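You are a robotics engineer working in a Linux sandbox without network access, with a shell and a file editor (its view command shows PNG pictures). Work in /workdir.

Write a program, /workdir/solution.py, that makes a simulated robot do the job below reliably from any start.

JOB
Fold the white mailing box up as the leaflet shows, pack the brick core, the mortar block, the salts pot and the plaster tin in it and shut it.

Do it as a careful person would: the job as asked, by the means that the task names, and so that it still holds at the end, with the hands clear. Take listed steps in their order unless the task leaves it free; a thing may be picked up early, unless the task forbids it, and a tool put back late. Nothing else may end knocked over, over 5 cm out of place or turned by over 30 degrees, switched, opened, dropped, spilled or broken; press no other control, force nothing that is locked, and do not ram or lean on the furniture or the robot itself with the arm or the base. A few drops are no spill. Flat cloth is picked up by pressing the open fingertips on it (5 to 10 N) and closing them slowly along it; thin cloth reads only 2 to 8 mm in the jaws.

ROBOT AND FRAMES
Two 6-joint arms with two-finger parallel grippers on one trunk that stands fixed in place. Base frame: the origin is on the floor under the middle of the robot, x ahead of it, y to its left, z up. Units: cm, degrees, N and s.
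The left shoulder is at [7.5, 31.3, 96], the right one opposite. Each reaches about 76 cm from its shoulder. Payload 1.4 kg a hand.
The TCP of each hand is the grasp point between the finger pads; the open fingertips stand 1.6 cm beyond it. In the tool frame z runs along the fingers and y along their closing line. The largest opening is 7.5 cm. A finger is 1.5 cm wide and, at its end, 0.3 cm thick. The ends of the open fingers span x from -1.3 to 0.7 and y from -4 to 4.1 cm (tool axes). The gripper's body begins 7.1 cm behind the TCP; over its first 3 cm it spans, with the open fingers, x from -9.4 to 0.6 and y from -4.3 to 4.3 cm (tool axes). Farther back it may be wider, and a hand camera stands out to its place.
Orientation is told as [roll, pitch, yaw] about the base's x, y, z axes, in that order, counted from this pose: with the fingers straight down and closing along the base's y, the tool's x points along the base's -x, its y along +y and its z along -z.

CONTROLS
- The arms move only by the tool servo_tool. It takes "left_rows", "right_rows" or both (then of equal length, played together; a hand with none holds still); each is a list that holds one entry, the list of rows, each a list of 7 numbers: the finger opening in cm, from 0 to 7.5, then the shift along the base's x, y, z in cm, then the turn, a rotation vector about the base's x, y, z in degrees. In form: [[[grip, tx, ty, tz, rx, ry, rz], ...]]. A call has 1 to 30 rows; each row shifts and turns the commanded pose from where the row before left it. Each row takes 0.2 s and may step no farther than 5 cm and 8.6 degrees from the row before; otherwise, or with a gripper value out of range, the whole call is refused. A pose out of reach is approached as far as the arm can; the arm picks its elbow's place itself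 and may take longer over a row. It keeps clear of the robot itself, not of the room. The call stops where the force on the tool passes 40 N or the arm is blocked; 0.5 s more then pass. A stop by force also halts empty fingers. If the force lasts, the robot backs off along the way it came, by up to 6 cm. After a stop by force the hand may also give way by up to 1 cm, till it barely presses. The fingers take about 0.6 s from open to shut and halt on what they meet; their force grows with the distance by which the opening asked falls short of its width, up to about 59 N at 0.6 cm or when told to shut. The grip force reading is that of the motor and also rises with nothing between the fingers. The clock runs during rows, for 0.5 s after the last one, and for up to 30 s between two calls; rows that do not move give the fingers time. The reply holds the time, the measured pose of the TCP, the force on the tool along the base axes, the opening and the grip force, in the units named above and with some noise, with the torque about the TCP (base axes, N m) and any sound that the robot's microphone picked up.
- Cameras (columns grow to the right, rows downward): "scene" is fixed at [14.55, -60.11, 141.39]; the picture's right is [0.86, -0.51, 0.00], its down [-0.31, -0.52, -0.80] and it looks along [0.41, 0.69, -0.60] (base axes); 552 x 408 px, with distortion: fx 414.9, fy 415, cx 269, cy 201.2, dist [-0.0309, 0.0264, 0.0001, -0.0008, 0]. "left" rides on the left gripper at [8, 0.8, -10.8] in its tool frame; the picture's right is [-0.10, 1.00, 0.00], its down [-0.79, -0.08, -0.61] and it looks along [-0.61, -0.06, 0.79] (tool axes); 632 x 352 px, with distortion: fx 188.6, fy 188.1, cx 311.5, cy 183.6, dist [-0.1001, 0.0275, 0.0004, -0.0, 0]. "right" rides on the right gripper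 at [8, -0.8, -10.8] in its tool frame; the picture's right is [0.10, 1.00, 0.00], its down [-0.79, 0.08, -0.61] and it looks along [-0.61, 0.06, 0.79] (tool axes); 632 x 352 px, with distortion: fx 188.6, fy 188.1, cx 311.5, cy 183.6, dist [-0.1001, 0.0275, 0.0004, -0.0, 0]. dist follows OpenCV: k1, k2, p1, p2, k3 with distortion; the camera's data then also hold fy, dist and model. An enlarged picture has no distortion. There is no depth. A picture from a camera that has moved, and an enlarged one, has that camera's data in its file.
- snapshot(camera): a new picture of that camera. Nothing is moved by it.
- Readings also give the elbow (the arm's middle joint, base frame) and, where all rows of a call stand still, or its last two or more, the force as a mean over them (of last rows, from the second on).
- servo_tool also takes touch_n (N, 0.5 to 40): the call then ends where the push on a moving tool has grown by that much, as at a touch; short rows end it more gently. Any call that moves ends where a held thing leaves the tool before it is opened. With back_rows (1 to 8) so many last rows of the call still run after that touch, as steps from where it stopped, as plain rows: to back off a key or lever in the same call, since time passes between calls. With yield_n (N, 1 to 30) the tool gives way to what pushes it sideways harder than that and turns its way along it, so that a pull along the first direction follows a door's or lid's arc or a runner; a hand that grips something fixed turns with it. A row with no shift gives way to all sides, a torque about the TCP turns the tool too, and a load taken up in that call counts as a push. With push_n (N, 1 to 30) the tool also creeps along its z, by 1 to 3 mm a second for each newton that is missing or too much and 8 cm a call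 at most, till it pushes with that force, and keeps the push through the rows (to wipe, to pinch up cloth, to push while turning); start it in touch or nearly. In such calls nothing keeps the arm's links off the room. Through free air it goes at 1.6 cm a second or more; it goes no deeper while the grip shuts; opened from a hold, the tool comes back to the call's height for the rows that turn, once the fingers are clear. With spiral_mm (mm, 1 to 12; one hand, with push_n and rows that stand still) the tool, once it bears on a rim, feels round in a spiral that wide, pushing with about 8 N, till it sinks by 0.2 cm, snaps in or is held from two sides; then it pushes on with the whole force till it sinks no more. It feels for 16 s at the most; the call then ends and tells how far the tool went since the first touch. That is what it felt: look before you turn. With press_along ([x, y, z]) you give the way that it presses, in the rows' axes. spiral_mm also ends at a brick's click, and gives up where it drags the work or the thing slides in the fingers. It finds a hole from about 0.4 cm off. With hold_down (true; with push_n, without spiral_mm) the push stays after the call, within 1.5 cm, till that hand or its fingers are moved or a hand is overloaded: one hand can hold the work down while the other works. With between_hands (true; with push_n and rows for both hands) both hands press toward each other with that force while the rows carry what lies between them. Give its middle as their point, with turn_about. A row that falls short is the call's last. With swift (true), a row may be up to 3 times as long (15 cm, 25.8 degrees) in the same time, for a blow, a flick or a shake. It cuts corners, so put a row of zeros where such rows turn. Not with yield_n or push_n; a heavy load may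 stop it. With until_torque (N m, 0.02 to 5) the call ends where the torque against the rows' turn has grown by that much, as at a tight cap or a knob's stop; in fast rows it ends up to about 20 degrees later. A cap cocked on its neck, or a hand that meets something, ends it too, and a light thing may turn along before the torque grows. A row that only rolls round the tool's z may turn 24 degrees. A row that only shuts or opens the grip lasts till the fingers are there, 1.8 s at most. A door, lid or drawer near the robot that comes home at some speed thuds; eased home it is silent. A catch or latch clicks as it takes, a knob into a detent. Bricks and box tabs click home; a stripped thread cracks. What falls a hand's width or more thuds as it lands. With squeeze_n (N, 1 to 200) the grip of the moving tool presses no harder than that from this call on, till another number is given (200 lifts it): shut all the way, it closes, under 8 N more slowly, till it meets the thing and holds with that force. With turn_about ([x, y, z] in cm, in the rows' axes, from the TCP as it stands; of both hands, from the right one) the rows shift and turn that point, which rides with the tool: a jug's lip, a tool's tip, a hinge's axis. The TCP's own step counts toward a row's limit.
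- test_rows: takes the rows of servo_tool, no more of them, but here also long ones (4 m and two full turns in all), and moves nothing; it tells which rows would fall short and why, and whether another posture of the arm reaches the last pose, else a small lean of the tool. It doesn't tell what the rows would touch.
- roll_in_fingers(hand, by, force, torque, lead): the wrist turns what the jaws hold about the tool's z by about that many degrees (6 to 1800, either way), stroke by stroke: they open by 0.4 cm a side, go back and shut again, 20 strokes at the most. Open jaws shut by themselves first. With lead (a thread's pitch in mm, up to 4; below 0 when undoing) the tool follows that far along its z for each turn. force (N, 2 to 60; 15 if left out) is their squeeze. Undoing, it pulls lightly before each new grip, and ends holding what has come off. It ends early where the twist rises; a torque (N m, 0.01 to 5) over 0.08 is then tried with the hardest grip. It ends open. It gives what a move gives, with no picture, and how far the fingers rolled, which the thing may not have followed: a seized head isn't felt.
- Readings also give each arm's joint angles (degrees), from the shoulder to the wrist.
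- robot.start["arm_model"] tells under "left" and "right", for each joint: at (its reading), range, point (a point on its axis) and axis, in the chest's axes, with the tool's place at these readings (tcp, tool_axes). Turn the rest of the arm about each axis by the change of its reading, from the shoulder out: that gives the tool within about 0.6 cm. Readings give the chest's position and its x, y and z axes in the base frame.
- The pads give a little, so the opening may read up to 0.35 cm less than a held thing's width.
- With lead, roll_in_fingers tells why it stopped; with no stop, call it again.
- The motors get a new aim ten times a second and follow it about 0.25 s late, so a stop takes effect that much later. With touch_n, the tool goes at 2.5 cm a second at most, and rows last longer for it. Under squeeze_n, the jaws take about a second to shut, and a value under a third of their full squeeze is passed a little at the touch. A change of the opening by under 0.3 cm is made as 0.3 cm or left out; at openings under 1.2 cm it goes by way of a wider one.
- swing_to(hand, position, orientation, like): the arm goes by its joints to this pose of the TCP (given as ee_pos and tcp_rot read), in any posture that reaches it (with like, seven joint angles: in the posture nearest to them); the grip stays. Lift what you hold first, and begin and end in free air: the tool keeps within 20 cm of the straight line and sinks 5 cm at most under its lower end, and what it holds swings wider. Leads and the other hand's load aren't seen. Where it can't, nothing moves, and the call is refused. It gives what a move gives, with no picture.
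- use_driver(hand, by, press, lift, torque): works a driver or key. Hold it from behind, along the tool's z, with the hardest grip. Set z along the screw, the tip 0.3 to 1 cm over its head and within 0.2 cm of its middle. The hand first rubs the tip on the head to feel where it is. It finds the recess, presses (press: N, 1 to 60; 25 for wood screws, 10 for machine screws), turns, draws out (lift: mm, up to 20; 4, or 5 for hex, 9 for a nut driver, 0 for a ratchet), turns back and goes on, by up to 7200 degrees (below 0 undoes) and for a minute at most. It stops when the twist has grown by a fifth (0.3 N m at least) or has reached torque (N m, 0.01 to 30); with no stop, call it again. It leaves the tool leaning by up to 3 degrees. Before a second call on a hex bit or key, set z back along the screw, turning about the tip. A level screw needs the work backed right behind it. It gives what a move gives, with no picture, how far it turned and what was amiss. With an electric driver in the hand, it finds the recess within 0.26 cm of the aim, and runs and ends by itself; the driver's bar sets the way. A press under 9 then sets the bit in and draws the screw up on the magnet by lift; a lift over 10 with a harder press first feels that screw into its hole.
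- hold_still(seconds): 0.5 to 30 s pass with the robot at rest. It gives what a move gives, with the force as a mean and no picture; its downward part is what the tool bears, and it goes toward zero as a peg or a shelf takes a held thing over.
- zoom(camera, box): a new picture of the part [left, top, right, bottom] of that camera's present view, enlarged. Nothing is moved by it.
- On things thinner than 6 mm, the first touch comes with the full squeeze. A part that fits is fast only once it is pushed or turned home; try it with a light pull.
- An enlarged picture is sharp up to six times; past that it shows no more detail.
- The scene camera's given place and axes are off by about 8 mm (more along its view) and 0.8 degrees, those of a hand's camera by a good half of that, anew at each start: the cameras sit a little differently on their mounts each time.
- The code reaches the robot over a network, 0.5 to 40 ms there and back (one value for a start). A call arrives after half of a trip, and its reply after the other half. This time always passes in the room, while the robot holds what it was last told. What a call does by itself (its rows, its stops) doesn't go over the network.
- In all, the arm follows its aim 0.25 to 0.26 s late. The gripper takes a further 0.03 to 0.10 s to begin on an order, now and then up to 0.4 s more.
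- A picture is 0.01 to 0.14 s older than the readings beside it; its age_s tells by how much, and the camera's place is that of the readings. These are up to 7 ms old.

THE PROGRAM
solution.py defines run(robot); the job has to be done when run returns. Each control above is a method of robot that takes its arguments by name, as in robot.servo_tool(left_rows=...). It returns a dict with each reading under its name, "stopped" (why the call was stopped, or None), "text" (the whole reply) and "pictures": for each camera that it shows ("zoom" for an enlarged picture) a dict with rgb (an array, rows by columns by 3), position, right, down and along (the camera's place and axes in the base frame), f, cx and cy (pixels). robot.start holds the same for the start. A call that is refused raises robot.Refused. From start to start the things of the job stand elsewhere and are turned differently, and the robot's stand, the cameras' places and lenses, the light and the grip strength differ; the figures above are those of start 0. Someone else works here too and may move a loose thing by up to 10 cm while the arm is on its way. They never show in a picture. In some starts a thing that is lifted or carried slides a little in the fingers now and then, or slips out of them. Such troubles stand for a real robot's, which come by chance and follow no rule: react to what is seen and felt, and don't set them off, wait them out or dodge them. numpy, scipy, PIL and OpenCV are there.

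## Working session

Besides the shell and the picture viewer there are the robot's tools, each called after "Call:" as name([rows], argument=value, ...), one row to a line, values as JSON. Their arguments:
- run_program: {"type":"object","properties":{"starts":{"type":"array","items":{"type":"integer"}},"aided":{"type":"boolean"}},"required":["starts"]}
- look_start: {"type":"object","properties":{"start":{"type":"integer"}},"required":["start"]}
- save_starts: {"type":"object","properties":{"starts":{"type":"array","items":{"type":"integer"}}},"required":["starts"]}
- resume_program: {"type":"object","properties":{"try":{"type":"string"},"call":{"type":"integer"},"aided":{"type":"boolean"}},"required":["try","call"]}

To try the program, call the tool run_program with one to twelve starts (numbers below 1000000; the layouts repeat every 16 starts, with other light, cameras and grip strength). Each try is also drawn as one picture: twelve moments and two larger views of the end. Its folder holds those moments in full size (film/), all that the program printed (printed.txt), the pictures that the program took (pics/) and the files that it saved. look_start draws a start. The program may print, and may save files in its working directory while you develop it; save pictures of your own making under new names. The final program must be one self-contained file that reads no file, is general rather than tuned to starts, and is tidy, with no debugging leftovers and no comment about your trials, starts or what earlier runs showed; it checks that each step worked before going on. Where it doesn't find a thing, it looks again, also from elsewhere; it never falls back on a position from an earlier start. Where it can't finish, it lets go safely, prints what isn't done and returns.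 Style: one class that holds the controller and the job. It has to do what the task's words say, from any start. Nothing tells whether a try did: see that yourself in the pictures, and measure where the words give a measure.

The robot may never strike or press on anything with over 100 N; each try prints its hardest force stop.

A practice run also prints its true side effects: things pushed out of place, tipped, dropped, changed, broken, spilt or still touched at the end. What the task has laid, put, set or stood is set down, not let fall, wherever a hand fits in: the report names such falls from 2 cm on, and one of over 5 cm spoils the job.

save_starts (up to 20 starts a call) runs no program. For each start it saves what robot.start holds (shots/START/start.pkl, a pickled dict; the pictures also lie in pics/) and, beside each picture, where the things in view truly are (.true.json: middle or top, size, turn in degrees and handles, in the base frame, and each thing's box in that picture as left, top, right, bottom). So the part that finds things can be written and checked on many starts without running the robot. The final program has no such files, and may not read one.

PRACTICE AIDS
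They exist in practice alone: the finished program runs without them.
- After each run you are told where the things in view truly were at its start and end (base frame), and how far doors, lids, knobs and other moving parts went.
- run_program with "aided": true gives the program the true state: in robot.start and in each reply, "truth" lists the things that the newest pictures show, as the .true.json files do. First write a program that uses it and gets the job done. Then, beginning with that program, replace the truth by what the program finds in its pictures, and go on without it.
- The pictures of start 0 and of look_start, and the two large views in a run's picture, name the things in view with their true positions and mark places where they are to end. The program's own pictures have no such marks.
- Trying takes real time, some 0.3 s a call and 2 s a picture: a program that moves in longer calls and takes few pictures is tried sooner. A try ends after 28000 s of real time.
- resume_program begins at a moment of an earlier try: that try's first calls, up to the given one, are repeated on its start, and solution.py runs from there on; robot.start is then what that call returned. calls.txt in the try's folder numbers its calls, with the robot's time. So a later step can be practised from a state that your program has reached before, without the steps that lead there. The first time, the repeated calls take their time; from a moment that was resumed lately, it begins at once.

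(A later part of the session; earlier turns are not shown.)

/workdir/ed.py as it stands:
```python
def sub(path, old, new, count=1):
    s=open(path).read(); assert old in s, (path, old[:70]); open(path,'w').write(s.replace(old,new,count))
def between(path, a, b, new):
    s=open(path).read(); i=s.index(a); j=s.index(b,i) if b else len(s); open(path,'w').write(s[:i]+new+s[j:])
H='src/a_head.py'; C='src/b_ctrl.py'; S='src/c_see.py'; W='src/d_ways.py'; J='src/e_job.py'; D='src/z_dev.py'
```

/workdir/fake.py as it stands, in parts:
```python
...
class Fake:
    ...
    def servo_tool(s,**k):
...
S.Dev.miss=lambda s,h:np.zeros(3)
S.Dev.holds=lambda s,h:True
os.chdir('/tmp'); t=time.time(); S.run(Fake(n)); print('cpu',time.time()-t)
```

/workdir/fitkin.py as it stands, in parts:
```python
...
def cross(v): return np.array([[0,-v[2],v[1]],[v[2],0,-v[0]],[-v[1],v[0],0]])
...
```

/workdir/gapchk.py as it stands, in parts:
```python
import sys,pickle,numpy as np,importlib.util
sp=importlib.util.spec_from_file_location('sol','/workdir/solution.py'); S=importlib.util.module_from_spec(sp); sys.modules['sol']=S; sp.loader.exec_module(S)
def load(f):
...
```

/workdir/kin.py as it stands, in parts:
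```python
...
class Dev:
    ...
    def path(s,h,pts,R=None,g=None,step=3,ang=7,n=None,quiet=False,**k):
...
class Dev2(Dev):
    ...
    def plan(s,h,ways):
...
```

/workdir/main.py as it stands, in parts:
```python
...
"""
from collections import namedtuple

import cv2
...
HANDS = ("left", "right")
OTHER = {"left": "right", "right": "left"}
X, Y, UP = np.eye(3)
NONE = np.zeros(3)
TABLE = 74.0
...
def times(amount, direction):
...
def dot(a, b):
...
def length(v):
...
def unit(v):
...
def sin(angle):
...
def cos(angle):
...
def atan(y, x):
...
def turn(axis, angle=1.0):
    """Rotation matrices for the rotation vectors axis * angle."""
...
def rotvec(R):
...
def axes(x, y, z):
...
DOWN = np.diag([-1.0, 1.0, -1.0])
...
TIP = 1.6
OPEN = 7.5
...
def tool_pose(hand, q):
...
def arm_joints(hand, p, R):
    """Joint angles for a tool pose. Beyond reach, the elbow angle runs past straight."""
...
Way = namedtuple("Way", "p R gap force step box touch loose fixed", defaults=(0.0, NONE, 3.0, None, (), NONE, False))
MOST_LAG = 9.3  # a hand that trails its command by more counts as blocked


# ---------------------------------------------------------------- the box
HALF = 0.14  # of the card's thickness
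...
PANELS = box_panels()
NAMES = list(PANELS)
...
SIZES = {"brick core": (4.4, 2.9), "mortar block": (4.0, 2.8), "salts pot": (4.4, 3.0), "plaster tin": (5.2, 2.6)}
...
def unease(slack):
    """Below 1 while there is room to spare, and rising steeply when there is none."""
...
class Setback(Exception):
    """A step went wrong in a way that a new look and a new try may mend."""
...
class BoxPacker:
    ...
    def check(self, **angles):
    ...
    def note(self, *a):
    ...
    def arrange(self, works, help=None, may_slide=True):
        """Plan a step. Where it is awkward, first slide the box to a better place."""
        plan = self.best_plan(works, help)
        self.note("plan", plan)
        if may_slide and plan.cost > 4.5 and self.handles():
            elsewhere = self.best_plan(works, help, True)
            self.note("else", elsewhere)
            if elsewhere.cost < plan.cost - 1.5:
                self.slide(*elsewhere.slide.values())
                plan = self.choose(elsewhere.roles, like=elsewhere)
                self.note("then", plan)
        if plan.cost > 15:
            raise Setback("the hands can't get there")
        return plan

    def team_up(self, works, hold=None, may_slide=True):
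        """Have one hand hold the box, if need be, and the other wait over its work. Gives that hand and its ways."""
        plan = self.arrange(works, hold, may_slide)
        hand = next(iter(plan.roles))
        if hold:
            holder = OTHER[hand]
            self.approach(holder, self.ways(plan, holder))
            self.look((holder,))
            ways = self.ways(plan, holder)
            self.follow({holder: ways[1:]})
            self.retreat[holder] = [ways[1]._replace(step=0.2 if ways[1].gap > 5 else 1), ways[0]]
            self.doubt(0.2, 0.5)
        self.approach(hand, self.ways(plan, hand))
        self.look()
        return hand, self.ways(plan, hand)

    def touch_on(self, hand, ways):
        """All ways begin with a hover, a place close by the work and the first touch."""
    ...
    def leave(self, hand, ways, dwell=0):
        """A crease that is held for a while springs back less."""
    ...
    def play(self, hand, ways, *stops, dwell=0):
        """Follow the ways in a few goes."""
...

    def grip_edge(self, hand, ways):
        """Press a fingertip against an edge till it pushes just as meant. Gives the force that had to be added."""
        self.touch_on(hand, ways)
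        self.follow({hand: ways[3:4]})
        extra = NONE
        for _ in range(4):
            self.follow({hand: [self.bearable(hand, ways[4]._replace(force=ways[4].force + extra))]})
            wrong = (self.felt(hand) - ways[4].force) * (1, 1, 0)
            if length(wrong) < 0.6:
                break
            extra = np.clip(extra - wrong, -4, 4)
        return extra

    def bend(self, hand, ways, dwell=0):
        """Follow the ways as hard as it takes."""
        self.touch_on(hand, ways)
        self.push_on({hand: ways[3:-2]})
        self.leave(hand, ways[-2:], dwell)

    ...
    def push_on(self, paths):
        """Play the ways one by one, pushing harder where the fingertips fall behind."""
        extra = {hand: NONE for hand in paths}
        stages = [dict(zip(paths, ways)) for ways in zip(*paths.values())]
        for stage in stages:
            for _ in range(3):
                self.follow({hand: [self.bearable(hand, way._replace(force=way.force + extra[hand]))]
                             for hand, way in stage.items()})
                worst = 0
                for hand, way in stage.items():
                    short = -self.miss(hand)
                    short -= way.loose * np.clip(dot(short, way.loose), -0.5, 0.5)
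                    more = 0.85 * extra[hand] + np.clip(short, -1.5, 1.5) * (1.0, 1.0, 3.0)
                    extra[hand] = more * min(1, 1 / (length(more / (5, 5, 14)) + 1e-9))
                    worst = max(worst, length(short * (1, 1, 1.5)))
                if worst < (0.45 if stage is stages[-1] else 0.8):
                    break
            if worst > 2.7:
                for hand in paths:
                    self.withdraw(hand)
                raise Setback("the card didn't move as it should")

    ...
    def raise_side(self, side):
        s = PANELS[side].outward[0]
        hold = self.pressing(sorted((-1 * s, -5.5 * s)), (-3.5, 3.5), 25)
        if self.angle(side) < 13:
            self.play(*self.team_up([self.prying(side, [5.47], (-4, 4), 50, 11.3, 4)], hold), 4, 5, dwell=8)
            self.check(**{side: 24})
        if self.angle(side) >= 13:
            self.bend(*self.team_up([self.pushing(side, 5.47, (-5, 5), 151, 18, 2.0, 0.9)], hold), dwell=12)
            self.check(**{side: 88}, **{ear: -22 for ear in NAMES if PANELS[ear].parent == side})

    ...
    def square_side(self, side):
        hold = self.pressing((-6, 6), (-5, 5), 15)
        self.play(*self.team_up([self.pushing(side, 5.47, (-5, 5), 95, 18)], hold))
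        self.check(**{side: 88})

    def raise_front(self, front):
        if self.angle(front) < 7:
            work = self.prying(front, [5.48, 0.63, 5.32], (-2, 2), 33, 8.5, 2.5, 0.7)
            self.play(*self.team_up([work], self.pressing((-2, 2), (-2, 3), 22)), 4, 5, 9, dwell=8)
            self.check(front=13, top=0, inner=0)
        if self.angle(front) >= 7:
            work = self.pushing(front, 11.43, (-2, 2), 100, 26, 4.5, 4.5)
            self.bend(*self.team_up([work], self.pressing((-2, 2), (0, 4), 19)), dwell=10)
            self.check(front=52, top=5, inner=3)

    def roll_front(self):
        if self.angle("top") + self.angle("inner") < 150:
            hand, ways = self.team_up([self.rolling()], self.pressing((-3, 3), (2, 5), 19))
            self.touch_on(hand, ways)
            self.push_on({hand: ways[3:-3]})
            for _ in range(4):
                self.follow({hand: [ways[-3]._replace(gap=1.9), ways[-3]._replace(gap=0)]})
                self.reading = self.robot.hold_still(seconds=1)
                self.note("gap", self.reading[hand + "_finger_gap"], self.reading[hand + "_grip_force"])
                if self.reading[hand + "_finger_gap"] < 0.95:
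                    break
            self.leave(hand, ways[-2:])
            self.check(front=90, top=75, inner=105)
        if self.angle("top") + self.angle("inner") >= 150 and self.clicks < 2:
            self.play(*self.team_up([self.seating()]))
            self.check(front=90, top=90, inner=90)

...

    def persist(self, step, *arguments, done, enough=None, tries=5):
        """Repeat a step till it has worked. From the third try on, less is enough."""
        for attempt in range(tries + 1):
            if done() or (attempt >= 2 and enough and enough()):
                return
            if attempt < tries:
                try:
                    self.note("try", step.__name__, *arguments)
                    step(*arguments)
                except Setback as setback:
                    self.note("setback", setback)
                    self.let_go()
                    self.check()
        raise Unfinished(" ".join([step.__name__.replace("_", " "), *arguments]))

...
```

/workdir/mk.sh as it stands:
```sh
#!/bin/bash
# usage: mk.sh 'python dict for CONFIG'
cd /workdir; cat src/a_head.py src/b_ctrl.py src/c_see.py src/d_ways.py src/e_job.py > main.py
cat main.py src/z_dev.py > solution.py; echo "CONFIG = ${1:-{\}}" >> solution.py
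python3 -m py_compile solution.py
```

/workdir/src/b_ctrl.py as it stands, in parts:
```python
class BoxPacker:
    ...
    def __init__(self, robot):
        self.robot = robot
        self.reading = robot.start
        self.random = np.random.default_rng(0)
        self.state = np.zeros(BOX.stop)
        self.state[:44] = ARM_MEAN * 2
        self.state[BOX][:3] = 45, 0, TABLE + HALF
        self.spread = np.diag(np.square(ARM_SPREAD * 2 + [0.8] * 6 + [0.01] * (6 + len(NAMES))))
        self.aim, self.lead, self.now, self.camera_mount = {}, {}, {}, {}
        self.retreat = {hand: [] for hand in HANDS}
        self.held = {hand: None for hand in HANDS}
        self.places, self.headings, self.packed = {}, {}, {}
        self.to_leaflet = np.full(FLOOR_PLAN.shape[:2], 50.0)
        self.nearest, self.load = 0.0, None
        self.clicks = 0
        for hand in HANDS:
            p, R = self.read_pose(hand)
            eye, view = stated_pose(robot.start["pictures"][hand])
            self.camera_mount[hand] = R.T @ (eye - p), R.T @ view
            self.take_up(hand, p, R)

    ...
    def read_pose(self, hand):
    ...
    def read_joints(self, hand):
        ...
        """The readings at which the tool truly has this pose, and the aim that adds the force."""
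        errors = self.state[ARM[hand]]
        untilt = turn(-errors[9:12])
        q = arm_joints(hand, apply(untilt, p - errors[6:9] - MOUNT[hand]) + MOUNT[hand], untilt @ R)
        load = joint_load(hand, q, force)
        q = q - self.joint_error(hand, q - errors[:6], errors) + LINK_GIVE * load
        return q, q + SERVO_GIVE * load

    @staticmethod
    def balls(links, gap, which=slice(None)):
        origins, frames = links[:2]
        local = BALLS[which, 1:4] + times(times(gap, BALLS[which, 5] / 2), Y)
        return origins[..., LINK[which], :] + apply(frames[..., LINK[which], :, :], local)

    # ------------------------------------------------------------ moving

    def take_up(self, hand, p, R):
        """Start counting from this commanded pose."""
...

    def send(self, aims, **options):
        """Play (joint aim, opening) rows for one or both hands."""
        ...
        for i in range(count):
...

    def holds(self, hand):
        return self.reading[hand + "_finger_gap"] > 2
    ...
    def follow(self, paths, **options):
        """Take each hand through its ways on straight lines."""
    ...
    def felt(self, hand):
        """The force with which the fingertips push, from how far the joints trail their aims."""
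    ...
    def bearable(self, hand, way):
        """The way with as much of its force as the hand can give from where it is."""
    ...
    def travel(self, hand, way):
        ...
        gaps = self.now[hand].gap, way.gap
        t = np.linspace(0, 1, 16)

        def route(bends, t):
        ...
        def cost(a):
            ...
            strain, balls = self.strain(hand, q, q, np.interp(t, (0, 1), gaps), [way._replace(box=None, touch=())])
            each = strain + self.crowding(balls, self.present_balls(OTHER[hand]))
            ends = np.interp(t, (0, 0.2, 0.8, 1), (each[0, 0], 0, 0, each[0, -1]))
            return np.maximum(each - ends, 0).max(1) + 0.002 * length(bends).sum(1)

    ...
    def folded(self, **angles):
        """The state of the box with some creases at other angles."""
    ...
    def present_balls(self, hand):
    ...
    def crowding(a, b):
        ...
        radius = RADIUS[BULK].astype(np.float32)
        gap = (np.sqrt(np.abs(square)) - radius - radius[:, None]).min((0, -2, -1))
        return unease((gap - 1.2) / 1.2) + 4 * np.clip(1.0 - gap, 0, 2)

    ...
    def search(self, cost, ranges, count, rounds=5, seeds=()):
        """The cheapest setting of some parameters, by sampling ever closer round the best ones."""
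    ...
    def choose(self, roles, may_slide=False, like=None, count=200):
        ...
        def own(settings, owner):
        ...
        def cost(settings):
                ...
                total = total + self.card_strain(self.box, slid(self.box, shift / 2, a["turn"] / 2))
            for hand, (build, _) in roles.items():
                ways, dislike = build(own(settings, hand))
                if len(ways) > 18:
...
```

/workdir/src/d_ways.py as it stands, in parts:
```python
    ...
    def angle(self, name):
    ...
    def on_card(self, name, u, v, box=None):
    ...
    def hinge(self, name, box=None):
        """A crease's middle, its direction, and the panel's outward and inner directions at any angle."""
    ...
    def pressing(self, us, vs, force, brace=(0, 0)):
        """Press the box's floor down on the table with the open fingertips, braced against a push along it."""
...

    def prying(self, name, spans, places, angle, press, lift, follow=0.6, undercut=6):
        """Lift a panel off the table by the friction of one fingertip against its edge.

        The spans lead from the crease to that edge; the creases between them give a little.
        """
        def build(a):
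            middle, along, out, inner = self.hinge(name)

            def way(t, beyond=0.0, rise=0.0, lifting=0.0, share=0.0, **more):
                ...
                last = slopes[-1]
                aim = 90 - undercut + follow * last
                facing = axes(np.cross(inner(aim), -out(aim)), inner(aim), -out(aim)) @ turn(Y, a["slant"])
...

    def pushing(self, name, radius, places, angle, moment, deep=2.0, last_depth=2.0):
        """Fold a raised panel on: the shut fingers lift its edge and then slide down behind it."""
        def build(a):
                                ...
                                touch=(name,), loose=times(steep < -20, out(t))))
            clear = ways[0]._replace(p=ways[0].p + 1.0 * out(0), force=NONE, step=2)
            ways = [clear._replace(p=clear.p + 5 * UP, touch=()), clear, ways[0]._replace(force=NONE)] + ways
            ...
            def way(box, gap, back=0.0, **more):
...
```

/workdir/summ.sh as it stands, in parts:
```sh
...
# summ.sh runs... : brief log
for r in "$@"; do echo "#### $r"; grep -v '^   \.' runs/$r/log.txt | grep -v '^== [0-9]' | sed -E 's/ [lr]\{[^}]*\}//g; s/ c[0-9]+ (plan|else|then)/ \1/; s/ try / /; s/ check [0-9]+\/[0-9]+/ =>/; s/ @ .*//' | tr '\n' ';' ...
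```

```bash
cd /workdir
cat > /tmp/e2.py <<'E'
import sys; sys.path.insert(0,'/workdir')
from ed import *
sub(H,'from collections import namedtuple\n','import re\nfrom collections import namedtuple\n')
between(C,'    def send(self, aims, **options):','    def holds(self, hand):','''    def play_rows(self, aims, **options):
        """Play (joint aim, opening) rows for one or both hands. Tells what went wrong, if anything."""
        rows, poses = {hand: [] for hand in aims}, {hand: [self.aim[hand]] for hand in aims}
        for i in range(max(map(len, aims.values()))):
            steps = {}
            for hand, wanted in aims.items():
                q, gap = wanted[min(i, len(wanted) - 1)]
                (p0, R0), (p1, R1) = poses[hand][-1], tool_pose(hand, q)
                steps[hand] = float(np.clip(gap, 0, OPEN)), p1 - p0, rotvec(R1 @ R0.T)
            parts = int(max(max(length(d) / 4.95, length(w) / 8.55) for _, d, w in steps.values())) + 1
            for hand, (gap, d, w) in steps.items():
                p, R = poses[hand][-1]
                rows[hand] += [[gap, *(d / parts).tolist(), *(w / parts).tolist()]] * parts
                poses[hand] += [(p + t * d, turn(w, t) @ R) for t in np.arange(1, parts + 1) / parts]
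        for first in range(0, len(rows[hand]), 30):
            self.reading = self.robot.servo_tool(
                **{hand + "_rows": [each[first:first + 30]] for hand, each in rows.items()}, **options)
            self.clicks += self.reading["text"].count("click")
            if self.reading["stopped"]:
                self.aim = {hand: self.read_pose(hand) for hand in HANDS}
                return self.reading["stopped"]
            short = re.search(r"\\(row (\\d+): ([^;)]*)", self.reading["text"])
            last = first + (int(short[1]) if short else 30)
            self.aim.update({hand: each[min(last, len(each) - 1)] for hand, each in poses.items()})
            if short:
                return short[2]
        return None

    def send(self, aims, **options):
        meant = {hand: [(arm_joints(hand, *self.aim[hand]), self.now[hand].gap)] for hand in HANDS}
        trouble = self.play_rows(aims, **options)
        if trouble and "left the tool" in trouble and not any(self.held.values()):
            trouble = self.play_rows({**meant, **{hand: rows[-1:] for hand, rows in aims.items()}}, **options)
        if trouble:
            self.elbow_room += 0.8 * ("other arm" in trouble)
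            self.recover()
            raise Setback(trouble)

    def recover(self):
        """After a stop the commanded poses are in doubt: stop pushing, let go, rise clear and set them anew."""
        self.held = {hand: name if name in SIZES and self.holds(hand) else None for hand, name in self.held.items()}
        gaps = {hand: 0 if self.held[hand] else np.clip(self.reading[hand + "_finger_gap"], 2.5, OPEN) for hand in HANDS}
        self.play_rows({hand: [(self.read_joints(hand), gaps[hand])] * 3 for hand in HANDS})
        for hand in sorted(HANDS, key=lambda hand: -self.read_pose(hand)[0][2]):
            p, R = self.read_pose(hand)
            back = unit(UP - R[:, 2]) * np.clip(TABLE + 16 - p[2], 0, 8)
            self.play_rows({hand: [(arm_joints(hand, p + t * back, R), gaps[hand]) for t in (0.25, 0.5, 0.75, 1)]})
            p, R = self.read_pose(hand)
            try:
                angles = Rotation.from_matrix(R @ DOWN).as_euler("xyz", degrees=True)
                self.reading = self.robot.swing_to(hand=hand, position=p.tolist(), orientation=angles.tolist(),
                                                   like=list(self.reading[hand + "_joint angles"]))
                self.take_up(hand, p, R)
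            except self.robot.Refused:
                self.take_up(hand, *self.aim[hand])
            self.now[hand] = self.now[hand]._replace(gap=gaps[hand])

''')
sub(C,'''        self.clicks = 0
''','''        self.clicks = 0
        self.elbow_room, self.tried = 0.0, []
''')
sub(C,'''            each = strain + self.crowding(balls, self.present_balls(OTHER[hand]))
            ends = np.interp(t, (0, 0.2, 0.8, 1), (each[0, 0], 0, 0, each[0, -1]))
            return np.maximum(each - ends, 0).max(1) + 0.002 * length(bends).sum(1)''','''            excess = sum(np.maximum(part - np.interp(t, (0, 0.2, 0.8, 1), (part[0, 0], 0, 0, part[0, -1])), 0)
                         for part in (strain, self.crowding(balls, self.present_balls(OTHER[hand]))))
            return excess.max(1) + 0.002 * length(bends).sum(1)''')
sub(C,"        t = np.linspace(0, 1, 16)\n","        t = np.linspace(0, 1, 20)\n")
sub(C,'''    @staticmethod
    def crowding(a, b):''','''    def crowding(self, a, b):''')
sub(C,'''.min((0, -2, -1))
        return unease((gap - 1.2) / 1.2) + 4 * np.clip(1.0 - gap, 0, 2)''','''.min((0, -2, -1)) - self.elbow_room
        return unease((gap - 1.2) / 1.2) + 3 * np.clip(1.6 - gap, 0, 2)''')
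sub(C,'''            for hand, (build, _) in roles.items():
                ways, dislike = build(own(settings, hand))''','''            for old in self.tried:
                if set(old) <= set(ranges):
                    apart = np.mean([((settings[key] - old[key]) / np.ptp([*ranges[key], 1e-3])) ** 2 for key in old], 0)
                    total = total + 2 * np.exp(-apart / 0.03)
            for hand, (build, _) in roles.items():
                ways, dislike = build(own(settings, hand))''')
sub(C,'np.ptp([*ranges[key], 1e-3])','(np.ptp(ranges[key]) + 1e-3)')
sub(J,'''            raise Setback("the hands can't get there")
        return plan''','''            raise Setback("the hands can't get there")
        self.tried.append({(hand, name): value for hand, each in plan.settings.items() for name, value in each.items()})
        return plan''')
sub(J,'''            self.follow({holder: ways[1:]})
''','''            force = ways[-1].force
            self.follow({holder: ways[1:-1] + [ways[-1]._replace(force=0.6 * force)]})
            spare = FIRM - length(np.array(self.reading[holder + "_wrist_force"]))
            self.follow({holder: [ways[-1]._replace(force=force * min(1, 0.6 + spare / length(force)))]})
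            self.note("holds", length(force), length(np.array(self.reading[holder + "_wrist_force"])))
''')
sub(H,"MOST_LAG = 9.3  # a hand that trails its command by more counts as blocked\n","MOST_LAG = 9.3  # a hand that trails its command by more counts as blocked\nFIRM = 32.0  # a force reading that keeps well under the one at which the robot stops\n")
between(J,'    def grip_edge(self, hand, ways):','    def bend(self','''    def pry(self, hand, ways):
        """Press a fingertip against an edge till it pushes just as meant, then lift without a pause."""
        self.touch_on(hand, ways)
        self.follow({hand: ways[3:4]})
        extra = NONE
        for _ in range(3):
            self.follow({hand: [self.bearable(hand, ways[4]._replace(force=ways[4].force + extra))]})
            wrong = (self.felt(hand) - ways[4].force) * (1, 1, 0)
            if length(wrong) < 0.6:
                break
            extra = np.clip(extra - wrong, -2.5, 2.5)
        self.follow({hand: [way._replace(force=way.force + extra) for way in ways[5:-2]]})
        self.leave(hand, ways[-2:], 8)

''')
sub(J,'''        hold = self.pressing(sorted((-1 * s, -5.5 * s)), (-3.5, 3.5), 25)
        if self.angle(side) < 13:
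            self.play(*self.team_up([self.prying(side, [5.47], (-4, 4), 50, 11.3, 4)], hold), 4, 5, dwell=8)
            self.check(**{side: 24})
        if self.angle(side) >= 13:
            self.bend(*self.team_up([self.pushing(side, 5.47, (-5, 5), 151, 18, 2.0, 0.9)], hold), dwell=12)''','''        us = sorted((s, -5.5 * s))
        if self.angle(side) < 13:
            work = self.prying(side, (-4, 4), 50, 9.3, 4.5)
            self.pry(*self.team_up([work], self.pressing(us, (-3.5, 3.5), 25, (2.5 * s, 0))))
            self.check(**{side: 24})
        if self.angle(side) >= 13:
            work = self.pushing(side, (-5, 5), 151, 18, 2.0, 0.9)
            self.bend(*self.team_up([work], self.pressing(us, (-3.5, 3.5), 24)), dwell=12)''')
sub(J,'self.pushing(side, 5.47, (-5, 5), 95, 18)','self.pushing(side, (-5, 5), 95, 18)')
between(J,'    def raise_front(self, front):','    def roll_front','''    def raise_front(self, front):
        def lifted():
            return self.on_card("inner", 0, -19.1)[2] - self.on_card("base", 0, 0)[2] > 1.3

        if not lifted():
            work = self.prying(front, (-2, 2), 33, 7, 2.8, 0.7)
            self.pry(*self.team_up([work], self.pressing((-3, 3), (-1, 4), 22, (0, -1.5))))
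            self.check(front=13, top=0, inner=0)
        if lifted():
            work = self.pushing(front, (-2, 2), 100, 26, 4.5, 4.5)
            self.bend(*self.team_up([work], self.pressing((-3, 3), (0, 4), 19)), dwell=10)
            self.check(front=52, top=self.angle("top") + 5, inner=3)

''')
sub(J,'''tries=5):
        """Repeat a step till it has worked. From the third try on, less is enough."""
''','''tries=8):
        """Repeat a step, each time in another way, till it has worked. From the third try on, less is enough."""
        self.elbow_room, self.tried = 0.0, []
''')
# chains
sub(W,'''    def prying(self, name, spans, places, angle, press, lift, follow=0.6, undercut=6):
        """Lift a panel off the table by the friction of one fingertip against its edge.

        The spans lead from the crease to that edge; the creases between them give a little.
        """
        def build(a):
            middle, along, out, inner = self.hinge(name)
''','''    def chain(self, name):
        """The widths of the panels from a wall's crease to its free edge, and their slopes against the first."""
        if name == "front":
            return np.array([5.48, 0.63, 5.32]), np.cumsum([0, self.angle("top"), self.angle("inner")])
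        return np.array([5.47]), np.zeros(1)

    def prying(self, name, places, angle, press, lift, follow=0.6):
        """Lift a wall off the table by the friction of one fingertip against its edge."""
        def build(a):
            middle, along, out, inner = self.hinge(name)
            spans = self.chain(name)[0]
''')
sub(W,"aim = 90 - undercut + follow * last","aim = 84 + follow * last")
between(W,'    def pushing(self, name, radius','            clear = ways[0]._replace(p=ways[0].p + 1.0 * out(0), force=NONE, step=2)','''    def pushing(self, name, places, angle, moment, deep=2.0, last_depth=2.0):
        """Fold a raised wall on: the shut fingers lift its edge and then slide down behind it."""
        def build(a):
            middle, along, out, inner = self.hinge(name)
            first, (spans, bends) = self.angle(name), self.chain(name)
            radius, ahead = length(spans @ out(bends)), atan(spans @ sin(bends), spans @ cos(bends))
            twist = turn(Y, a["slant"]) @ turn(UP, a["spin"])
            flat = np.abs(cos(a["spin"]))
            ways = []
            plain = min(angle, 135)
            for t in [*np.linspace(first, plain, 3 + int((plain - first) / 10)), *np.arange(angle, plain, -4)[::-1]]:
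                chord, slope = t + ahead, t + bends[-1]
                aim = 90 - a["lean"] + a["follow"] * (t - first) / (angle - first)
                R = axes(np.cross(inner(aim), -out(aim)), inner(aim), -out(aim)) @ twist
                steep = aim + 10 * flat - slope
                lowest = 0.65 * np.abs(R[..., 2, 0]) + 0.3 * np.abs(R[..., 2, 1])
                room = np.clip(radius * sin(min(first + ahead, 60)) - 0.5, 0.6, deep)
                depth = np.interp(steep, (-5, 25), (last_depth, room))
                depth = np.minimum(depth, radius * sin(min(chord, 60)) - 0.1 - lowest)
                touching = np.maximum(aim, slope)
                proud = 0.65 * np.abs(dot(R[..., 0], inner(touching))) + 0.3 * np.abs(dot(R[..., 1], inner(touching)))
                tip = middle + times(a["place"], along) + radius * out(chord) - times(depth, out(touching))
                tip = tip - times(HALF + proud + 0.12 * depth * flat * (steep > 5), inner(touching))
                bite = np.tan(np.radians(np.clip(steep - 25, 0, 60)))
                lever = radius - depth * (steep < 0)
                force = times(moment * np.interp(t, (45, 90, 135, 150), (1, 0.72, 0.72, 2.4)) / lever,
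                              inner(chord) - times(bite + np.interp(t, (110, 135, 152), (0, 0.25, 0.2)), out(chord)))
                riding = {n: -3 * max(t - 136, 0) for n in NAMES if "ear" in n and PANELS[n].parent == name and t > 135}
                ways.append(Way(tip - TIP * R[..., 2], R, 0, force, step=0.7, box=self.folded(**{name: t}, **riding),
                                touch=(name, "top", "inner")[:len(spans)], loose=times(steep < -20, out(slope))))
''')
E
python3 /tmp/e2.py && sed -n '/def pushing/,/return build/p' src/d_ways.py | tail -16; grep -h 'as the arm can' runs/06*/log.txt | sed -E 's/[0-9.]+/N/g' | sort | uniq -c | head; grep -rh -m1 'out of reach' runs/0[0-5]*/printed.txt runs/0[0-5]*/log.txt 2>/dev/null | cut -c1-260 | head -4
```

```text
                force = times(moment * np.interp(t, (45, 90, 135, 150), (1, 0.72, 0.72, 2.4)) / lever,
                              inner(chord) - times(bite + np.interp(t, (110, 135, 152), (0, 0.25, 0.2)), out(chord)))
                riding = {n: -3 * max(t - 136, 0) for n in NAMES if "ear" in n and PANELS[n].parent == name and t > 135}
                ways.append(Way(tip - TIP * R[..., 2], R, 0, force, step=0.7, box=self.folded(**{name: t}, **riding),
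                                touch=(name, "top", "inner")[:len(spans)], loose=times(steep < -20, out(slope))))
            clear = ways[0]._replace(p=ways[0].p + 1.0 * out(0), force=NONE, step=2)
            ways = [clear._replace(p=clear.p + 5 * UP, touch=()), clear, ways[0]._replace(force=NONE)] + ways
            sprung = max(0.55 * angle, first)
            back = min(ways[3:], key=lambda way: abs(way.box[CREASE[name]] - sprung))
            ways.append(back._replace(p=back.p - 0.7 * inner(sprung) + 0.7 * UP, force=NONE, step=1))
            ways.append(ways[-1]._replace(p=ways[-1].p + 5 * UP, step=2.5))
            heel = dot(apply(R, (-0.7, 0, -0.7)), inner(angle))
            return ways, ((a["slant"] / 70) ** 2 + ((a["lean"] - 25) / 45) ** 2 + ((aim - 100) / 70) ** 2
                          + ((a["place"] - np.mean(places)) / 15) ** 2 + (angle > 120) * unease(-8 * (heel + 0.35)))

        return build, dict(place=places, slant=(-45, 45), spin=(-10, 190), lean=(-10, 35), follow=(-20, 50))
      1    ## cN  as the arm can: row N (row N: the arm would meet the robot's body; short by N cm and N degrees)
     13    ## cN far as the arm can: row N (row N: the arm would meet the other arm; short by N cm and N degrees)
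      1    ## cN proached as far as the arm can: row N (row N: the arm is stretched; short by N cm and N degrees)
      7    ## cN r as the arm can: row N (row N: the arm would meet the other arm; short by N cm and N degrees)
right hand out of reach, approached as far as the arm can: row 4 (row 4: joint 4 at its end (1 is at the shoulder); short by 1.0 cm and 0.0 degrees)
r t 5.5 cmd [ 38. -22.  92.] pos [35.2, -18.41, 93.13] dR [13.4 -3.2 10. ] F [-3.6, -2.0, -0.8] gap 7.5 None ['right hand out of reach, approached as far as the arm can: row 14 (row 14: joint 4 at its end (1 is at the shoulder); short by 0.6 cm and 2.0 degrees
r t 3.1 cmd [52.25 -8.55 89.  ] pos [46.28, -9.45, 90.45] dR [-0.2  1.1  1. ] F [4.3, 3.0, 1.6] gap 0.0 None ['right hand out of reach, approached as far as the arm can: row 7 (row 7: joint 4 at its end (1 is at the shoulder); short by 2.8 cm and 0.0 degrees)'
   ## right hand out of reach, approached as far as the arm can: row 15 (row 15: the arm would meet the robot's body; short by 0.5 cm and 1.0 degrees)
```

```bash
cd /workdir && cat > /tmp/e3.py <<'E'
import sys; sys.path.insert(0,'/workdir')
from ed import *
sub(C,"self.elbow_room, self.tried = 0.0, []","self.elbow_room, self.tried, self.shunned = 0.0, [], []")
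sub(C,"for old in self.tried:","for old in self.shunned:")
sub(J,'''            if attempt < tries:
                try:
''','''            if attempt < tries:
                self.shunned = list(self.tried)
                try:
''')
E
python3 /tmp/e3.py; for r in 063_start22 063_start32; do grep -n -B16 -E 'check.* s[+-]=(4|5|6)[0-9]' runs/$r/log.txt | cut -c1-150 | head -19; echo; done
```

```text
51-   . c137 r z4.7 -0.2 -0.1 -0.3 F 4.0 0.2 1.2 | s-=88
52-   . c138 r z6.3 1.4 0.1 1.2 F 3.3 0.6 -0.4 | s-=76
53-   . c139 r z4.8 1.3 -0.2 0.1 F 0.5 0.2 -1.4 | s-=49
54-   . c140 r z4.1 0.2 -0.2 -0.6 F -0.3 0.1 -0.1 | 
55-   . c141 r z4.7 0.4 0.1 -0.0 F 0.2 0.2 -0.5 | 
56-   . c142 r z4.3 0.3 0.0 -0.2 F 0.2 0.2 -0.9 | at=52.6,4.4,24/0
57-   . c143 r z3.9 -0.3 0.0 -0.3 F 0.2 0.1 -0.9 | 
58-   . c144 r z3.1 -0.6 0.1 -0.6 F -0.0 -0.2 -0.9 | 
59-   . c145 r z2.8 -0.2 -0.1 -0.7 F 0.6 -0.1 -1.2 | 
60-   . c146 r z2.2 -0.2 -0.2 -1.1 F 0.6 -0.2 -1.3 | 
61-   . c147 r z2.4 0.1 -0.2 -1.0 F 0.1 -0.1 0.8 | 
62-   . c148 r z2.8 0.4 0.0 -0.6 F 0.2 -0.1 0.5 | 
63-   . c149 r z3.0 0.5 -0.0 -0.2 F 0.2 0.1 -0.7 | 
64-   . c150 r z2.2 0.1 -0.2 -0.6 F 0.5 0.3 -1.7 | 
65-   . c151 r z2.2 0.1 -0.2 -0.6 F 0.6 0.4 -1.2 | 
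66-   . c152 r z2.2 0.1 -0.2 -0.6 F 0.5 0.5 -0.8 | 
67: c158 check 571/638 s-=50 fe-=0 be-=0 @ 52.5 4.4 24.0

28-   . c88 r z4.7 -0.3 -0.2 -0.2 F 3.6 1.5 0.6 | s-=86
29-   . c89 r z5.1 0.1 0.2 0.1 F 2.6 0.7 1.5 | s-=100
30-   . c90 r z6.9 2.2 0.8 2.0 F 0.5 0.2 -0.5 | s-=49
31-   . c91 r z3.1 -1.3 -1.6 -1.4 F 0.4 0.3 -1.0 | 
32-   . c92 r z5.2 1.2 0.1 0.4 F -2.0 -0.2 2.8 | 
33-   . c93 r z4.6 0.8 0.2 0.1 F -2.7 -0.6 2.3 | 
34-   . c94 r z3.8 0.1 0.0 -0.3 F -2.0 -0.4 1.6 | 
35-   . c95 r z3.1 -0.4 -0.2 -0.6 F -1.3 -0.1 0.8 | 
36-   . c96 r z2.7 -0.3 -0.3 -0.7 F -0.4 0.2 0.0 | 
37-   . c97 r z2.3 -0.4 -0.3 -0.8 F -0.7 -0.1 0.3 | 
38-   . c98 r z2.6 -0.1 -0.2 -0.6 F -1.2 0.0 1.5 | 
39-   . c99 r z2.1 -0.4 -0.2 -0.8 F -0.3 0.2 -0.5 | 
40-   . c100 r z2.5 0.1 0.0 -0.4 F -0.5 0.1 0.3 | 
41-   . c101 r z1.7 -0.3 -0.1 -0.9 F -0.8 -0.1 0.1 | 
42-   . c102 r z1.9 -0.1 -0.2 -0.8 F -1.0 -0.2 1.3 | 
43-   . c103 r z2.0 -0.0 -0.1 -0.7 F -1.8 -0.4 2.2 | 
44: c109 check 451/457 s-=50 fe-=0 be-=0 @ 46.3 8.3 15.3
```

```bash
cd /workdir && sed -n '39,53p' runs/063_start22/log.txt | cut -c1-170; echo; sed -n '18,31p' runs/063_start32/log.txt | cut -c1-170; echo; grep -h -A1 'plan.*spin' runs/063_*/log.txt | grep -E 'plan|else|then' | sed -E 's/ l?r?\{u:[^}]*\}//' | cut -c1-100 | head -30
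```

```text
   . c117 l z-0.3 -0.1 0.2 0.1 F 0.5 -0.3 -20.0 g 5.87 | 
   . c126 r z0.4 -0.0 -0.0 -0.2 F -0.5 -0.2 0.7 | 
   . c127 r z0.7 -0.1 -0.0 -0.1 F 4.0 0.4 -0.0 | 
   . c128 r z2.0 0.2 0.0 0.4 F 4.5 1.0 -1.1 | s-=37
   . c129 r z2.3 0.1 0.0 0.2 F 3.5 0.6 -1.8 | s-=42
   . c130 r z2.7 -0.2 -0.0 0.0 F 3.0 0.3 -1.2 | s-=46
   . c131 r z2.9 -0.8 -0.0 -0.4 F 2.7 -0.2 0.1 | 
   . c132 r z3.2 -0.5 -0.0 -0.1 F 4.4 0.5 -0.4 | s-=52
   . c133 r z4.1 0.5 -0.1 0.2 F 2.8 -0.1 0.7 | s-=73
   . c134 r z4.2 0.1 -0.1 -0.0 F 2.6 0.0 -0.2 | s-=75
   . c135 r z4.3 -0.3 -0.1 -0.3 F 2.8 0.1 -0.2 | s-=79
   . c136 r z4.4 -0.4 -0.1 -0.5 F 3.3 -0.1 1.0 | s-=85
   . c137 r z4.7 -0.2 -0.1 -0.3 F 4.0 0.2 1.2 | s-=88
   . c138 r z6.3 1.4 0.1 1.2 F 3.3 0.6 -0.4 | s-=76
   . c139 r z4.8 1.3 -0.2 0.1 F 0.5 0.2 -1.4 | s-=49

   . c69 l z-0.3 0.3 -0.3 0.2 F 0.9 -1.0 -23.8 g 6.01 | 
   . c79 r z0.4 -0.1 0.0 -0.0 F -0.2 -0.4 0.5 | 
   . c80 r z0.7 0.1 -0.3 -0.0 F 2.6 -0.1 3.4 | 
   . c81 r z1.8 0.2 -0.3 0.3 F 2.9 0.7 1.1 | s-=30
   . c82 r z2.0 -0.0 -0.2 -0.1 F 1.7 0.3 2.0 | s-=34
   . c83 r z2.6 -0.2 -0.3 -0.2 F 2.9 1.1 1.1 | s-=41
   . c84 r z3.1 -0.4 -0.3 -0.2 F 3.1 1.1 1.7 | s-=49
   . c85 r z4.1 0.3 -0.3 0.1 F 2.8 1.4 2.0 | s-=66
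   . c86 r z4.4 0.0 -0.2 0.0 F 2.1 1.0 1.6 | s-=72
   . c87 r z4.5 -0.3 -0.2 -0.2 F 3.1 1.1 1.2 | s-=77
   . c88 r z4.7 -0.3 -0.2 -0.2 F 3.6 1.5 0.6 | s-=86
   . c89 r z5.1 0.1 0.2 0.1 F 2.6 0.7 1.5 | s-=100
   . c90 r z6.9 2.2 0.8 2.0 F 0.5 0.2 -0.5 | s-=49
   . c91 r z3.1 -1.3 -1.6 -1.4 F 0.4 0.3 -1.0 | 

 c55 plan 1.9 r{place:3.2 slant:2.4 spin:3.5 lean:27 follow:6.3}
 c98 plan 1.7 r{place:1.9 slant:-1.7 spin:-0.38 lean:27 follow:6.4}
 c194 plan 1.1 l{place:-0.13 slant:22 spin:140 lean:22 follow:-3.1}
 c394 plan 1.2 r{place:-2.4 slant:-0.76 spin:-1.9 lean:22 follow:6.6}
 c55 plan 3.5 l{place:-2.1 slant:-12 spin:185 lean:11 follow:-11}
 c155 plan 1.7 r{place:-4.1 slant:-30 spin:94 lean:1.6 follow:0.3}
 c367 plan 1.2 r{place:-1.6 slant:-36 spin:44 lean:3 follow:-11}
 c386 plan 1.6 l{place:-2.7 slant:-6.3 spin:190 lean:0.11 follow:-20}
 c113 plan 2.4 r{place:4 slant:35 spin:178 lean:21 follow:7.5}
 c56 plan 3.0 l{place:-5 slant:-26 spin:-4.1 lean:-5.7 follow:-16}
 c57 plan 1.5 r{place:3 slant:9.2 spin:164 lean:8.5 follow:-16}
 c97 plan 1.4 r{place:3.3 slant:-8 spin:-10 lean:23 follow:2.7}
 c189 plan 0.8 l{place:4 slant:16 spin:136 lean:25 follow:13}
 c431 plan 0.7 l{place:-0.68 slant:14 spin:153 lean:21 follow:-4.4}
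 c449 plan 0.7 r{place:1.2 slant:-0.53 spin:47 lean:22 follow:4.6}
 c56 plan 1.9 r{place:1.8 slant:12 spin:190 lean:33 follow:5.9}
 c66 plan 1.4 r{place:4.6 slant:20 spin:136 lean:15 follow:-7.8}
 c109 plan 1.5 r{place:-1.7 slant:16 spin:135 lean:20 follow:-8}
 c270 plan 1.3 r{place:-2.6 slant:-24 spin:53 lean:15 follow:-4.8}
 c78 plan 3.4 r{place:3.3 slant:35 spin:162 lean:6.2 follow:-9.9}
 c57 plan 2.0 r{place:-2.8 slant:-12 spin:-10 lean:-3.6 follow:-20}
 c152 plan 2.5 r{place:3.5 slant:4.4 spin:4.1 lean:11 follow:-13}
 c372 plan 4.0 l{place:3.3 slant:30 spin:181 lean:-3.9 follow:40}
 c391 plan 1.6 l{place:-4.2 slant:-10 spin:-10 lean:23 follow:-0.0094}
```

```bash
cd /workdir && cat > /tmp/e4.py <<'E'
import sys; sys.path.insert(0,'/workdir')
from ed import *
sub(J,"151, 18, 2.0, 0.9)","151, 18, 2.0, 1.3)")
sub(J,"np.clip(dot(short, way.loose), -0.5, 0.5)","np.clip(dot(short, way.loose), -0.3, 0.8)")
sub(W,"np.interp(t, (110, 135, 152), (0, 0.25, 0.2))","np.interp(t, (55, 85, 135, 152), (0, 0.15, 0.25, 0.2))")
sub(W,"loose=times(steep < -20, out(slope))","loose=times(steep < 5, out(slope))")
E
python3 /tmp/e4.py; sed -i 's/^S.Dev.holds=/S.Dev.felt=lambda s,h:s.now[h].force\nS.Dev.holds=/' fake.py; ./mk.sh && (timeout 560 python3 fake.py 5 > /tmp/f5.txt 2>&1 & timeout 560 python3 fake.py 10 > /tmp/f10.txt 2>&1; wait); for n in 5 10; do grep -v '^   \.' /tmp/f$n.txt | grep -v -E '^== [0-9]|holds|gap' | sed -E 's/ [lr]\{[^}]*\}//g; s/ c[0-9]+ //' | tr '\n' ';' | cut -c1-2500; echo; echo; done
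```

```text
try raise_side side-;plan 8.5;plan 4.3;try raise_side side+;plan 38.5;else 4.3 SLIDE{x:-8 y:-6.8 turn:4.8};plan 1.0;then 3.8;plan 2.5;try fold_ear front ear+;plan 14.7;else 4.3 SLIDE{x:0.42 y:0.67 turn:-34};plan 0.0;then 4.3;try fold_ear back ear+;plan 10.5;else 5.2 SLIDE{x:-0.42 y:-2 turn:20};plan 0.0;then 4.8;try fold_ear front ear-;plan 3.1;try fold_ear back ear-;plan 7.8;else 3.0 SLIDE{x:0.97 y:0.15 turn:-20};plan 0.0;then 3.5;try raise_front front;plan 5.6;else 3.9 SLIDE{x:2 y:-0.98 turn:30};plan 0.0;then 3.6;plan 1.5;try roll_front;plan 4.1;plan 0.3;try raise_back back;plan 0.9;try fold_wing wing+;plan 15.2;else 1.6 SLIDE{x:-0.6 y:-4.5 turn:4.9};plan 0.1;then 1.2;try fold_wing wing-;plan 6.7;else 1.4 SLIDE{x:0.35 y:-2.9 turn:-12};plan 0.1;then 1.2;try fold_flap flap;plan 0.3;try pack brick core;plan 0.4;try pack mortar block;plan 4.3;try pack salts pot;plan 1.3;try pack plaster tin;plan 1.4;try shut;plan 2.9;== end call 426 t=872 cpu=185 at=52.8,8.8,19/0;cpu 188.2829351425171;


try raise_side side+;plan 6.7;plan 3.5;try raise_side side-;plan 2.4;plan 3.8;try fold_ear front ear+;plan 2.8;try fold_ear back ear+;plan 5.7;else 4.9 SLIDE{x:-1.1 y:2.7 turn:6};try fold_ear front ear-;plan 18.6;else 4.6 SLIDE{x:-8 y:0.25 turn:29};plan 0.5;then 4.0;try fold_ear back ear-;plan 5.0;else 4.8 SLIDE{x:5 y:1.8 turn:-19};try raise_front front;plan 2.7;plan 1.8;try roll_front;plan 4.8;else 4.9 SLIDE{x:0.62 y:3.1 turn:12};plan 0.5;try raise_back back;plan 4.5;try fold_wing wing+;plan 15.4;else 1.6 SLIDE{x:8.1 y:-0.31 turn:-3.4};plan 0.1;then 1.2;try fold_wing wing-;plan 24.9;else 1.3 SLIDE{x:-1.7 y:4 turn:-8.6};plan 0.1;then 1.1;try fold_flap flap;plan 0.7;try pack brick core;plan 0.1;try pack mortar block;plan 0.2;try pack salts pot;plan 1.6;try pack plaster tin;plan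 3.1;try shut;plan 3.0;== end call 392 t=811 cpu=173 at=47.0,10.7,148/0;cpu 176.48951506614685;
```

```bash
cd /workdir && ./mk.sh && tail -1 solution.py && grep -c 'shunned' solution.py && ls runs | tail -3
```

```text
CONFIG = {}
3
064_start23
064_start27
064_start42
```

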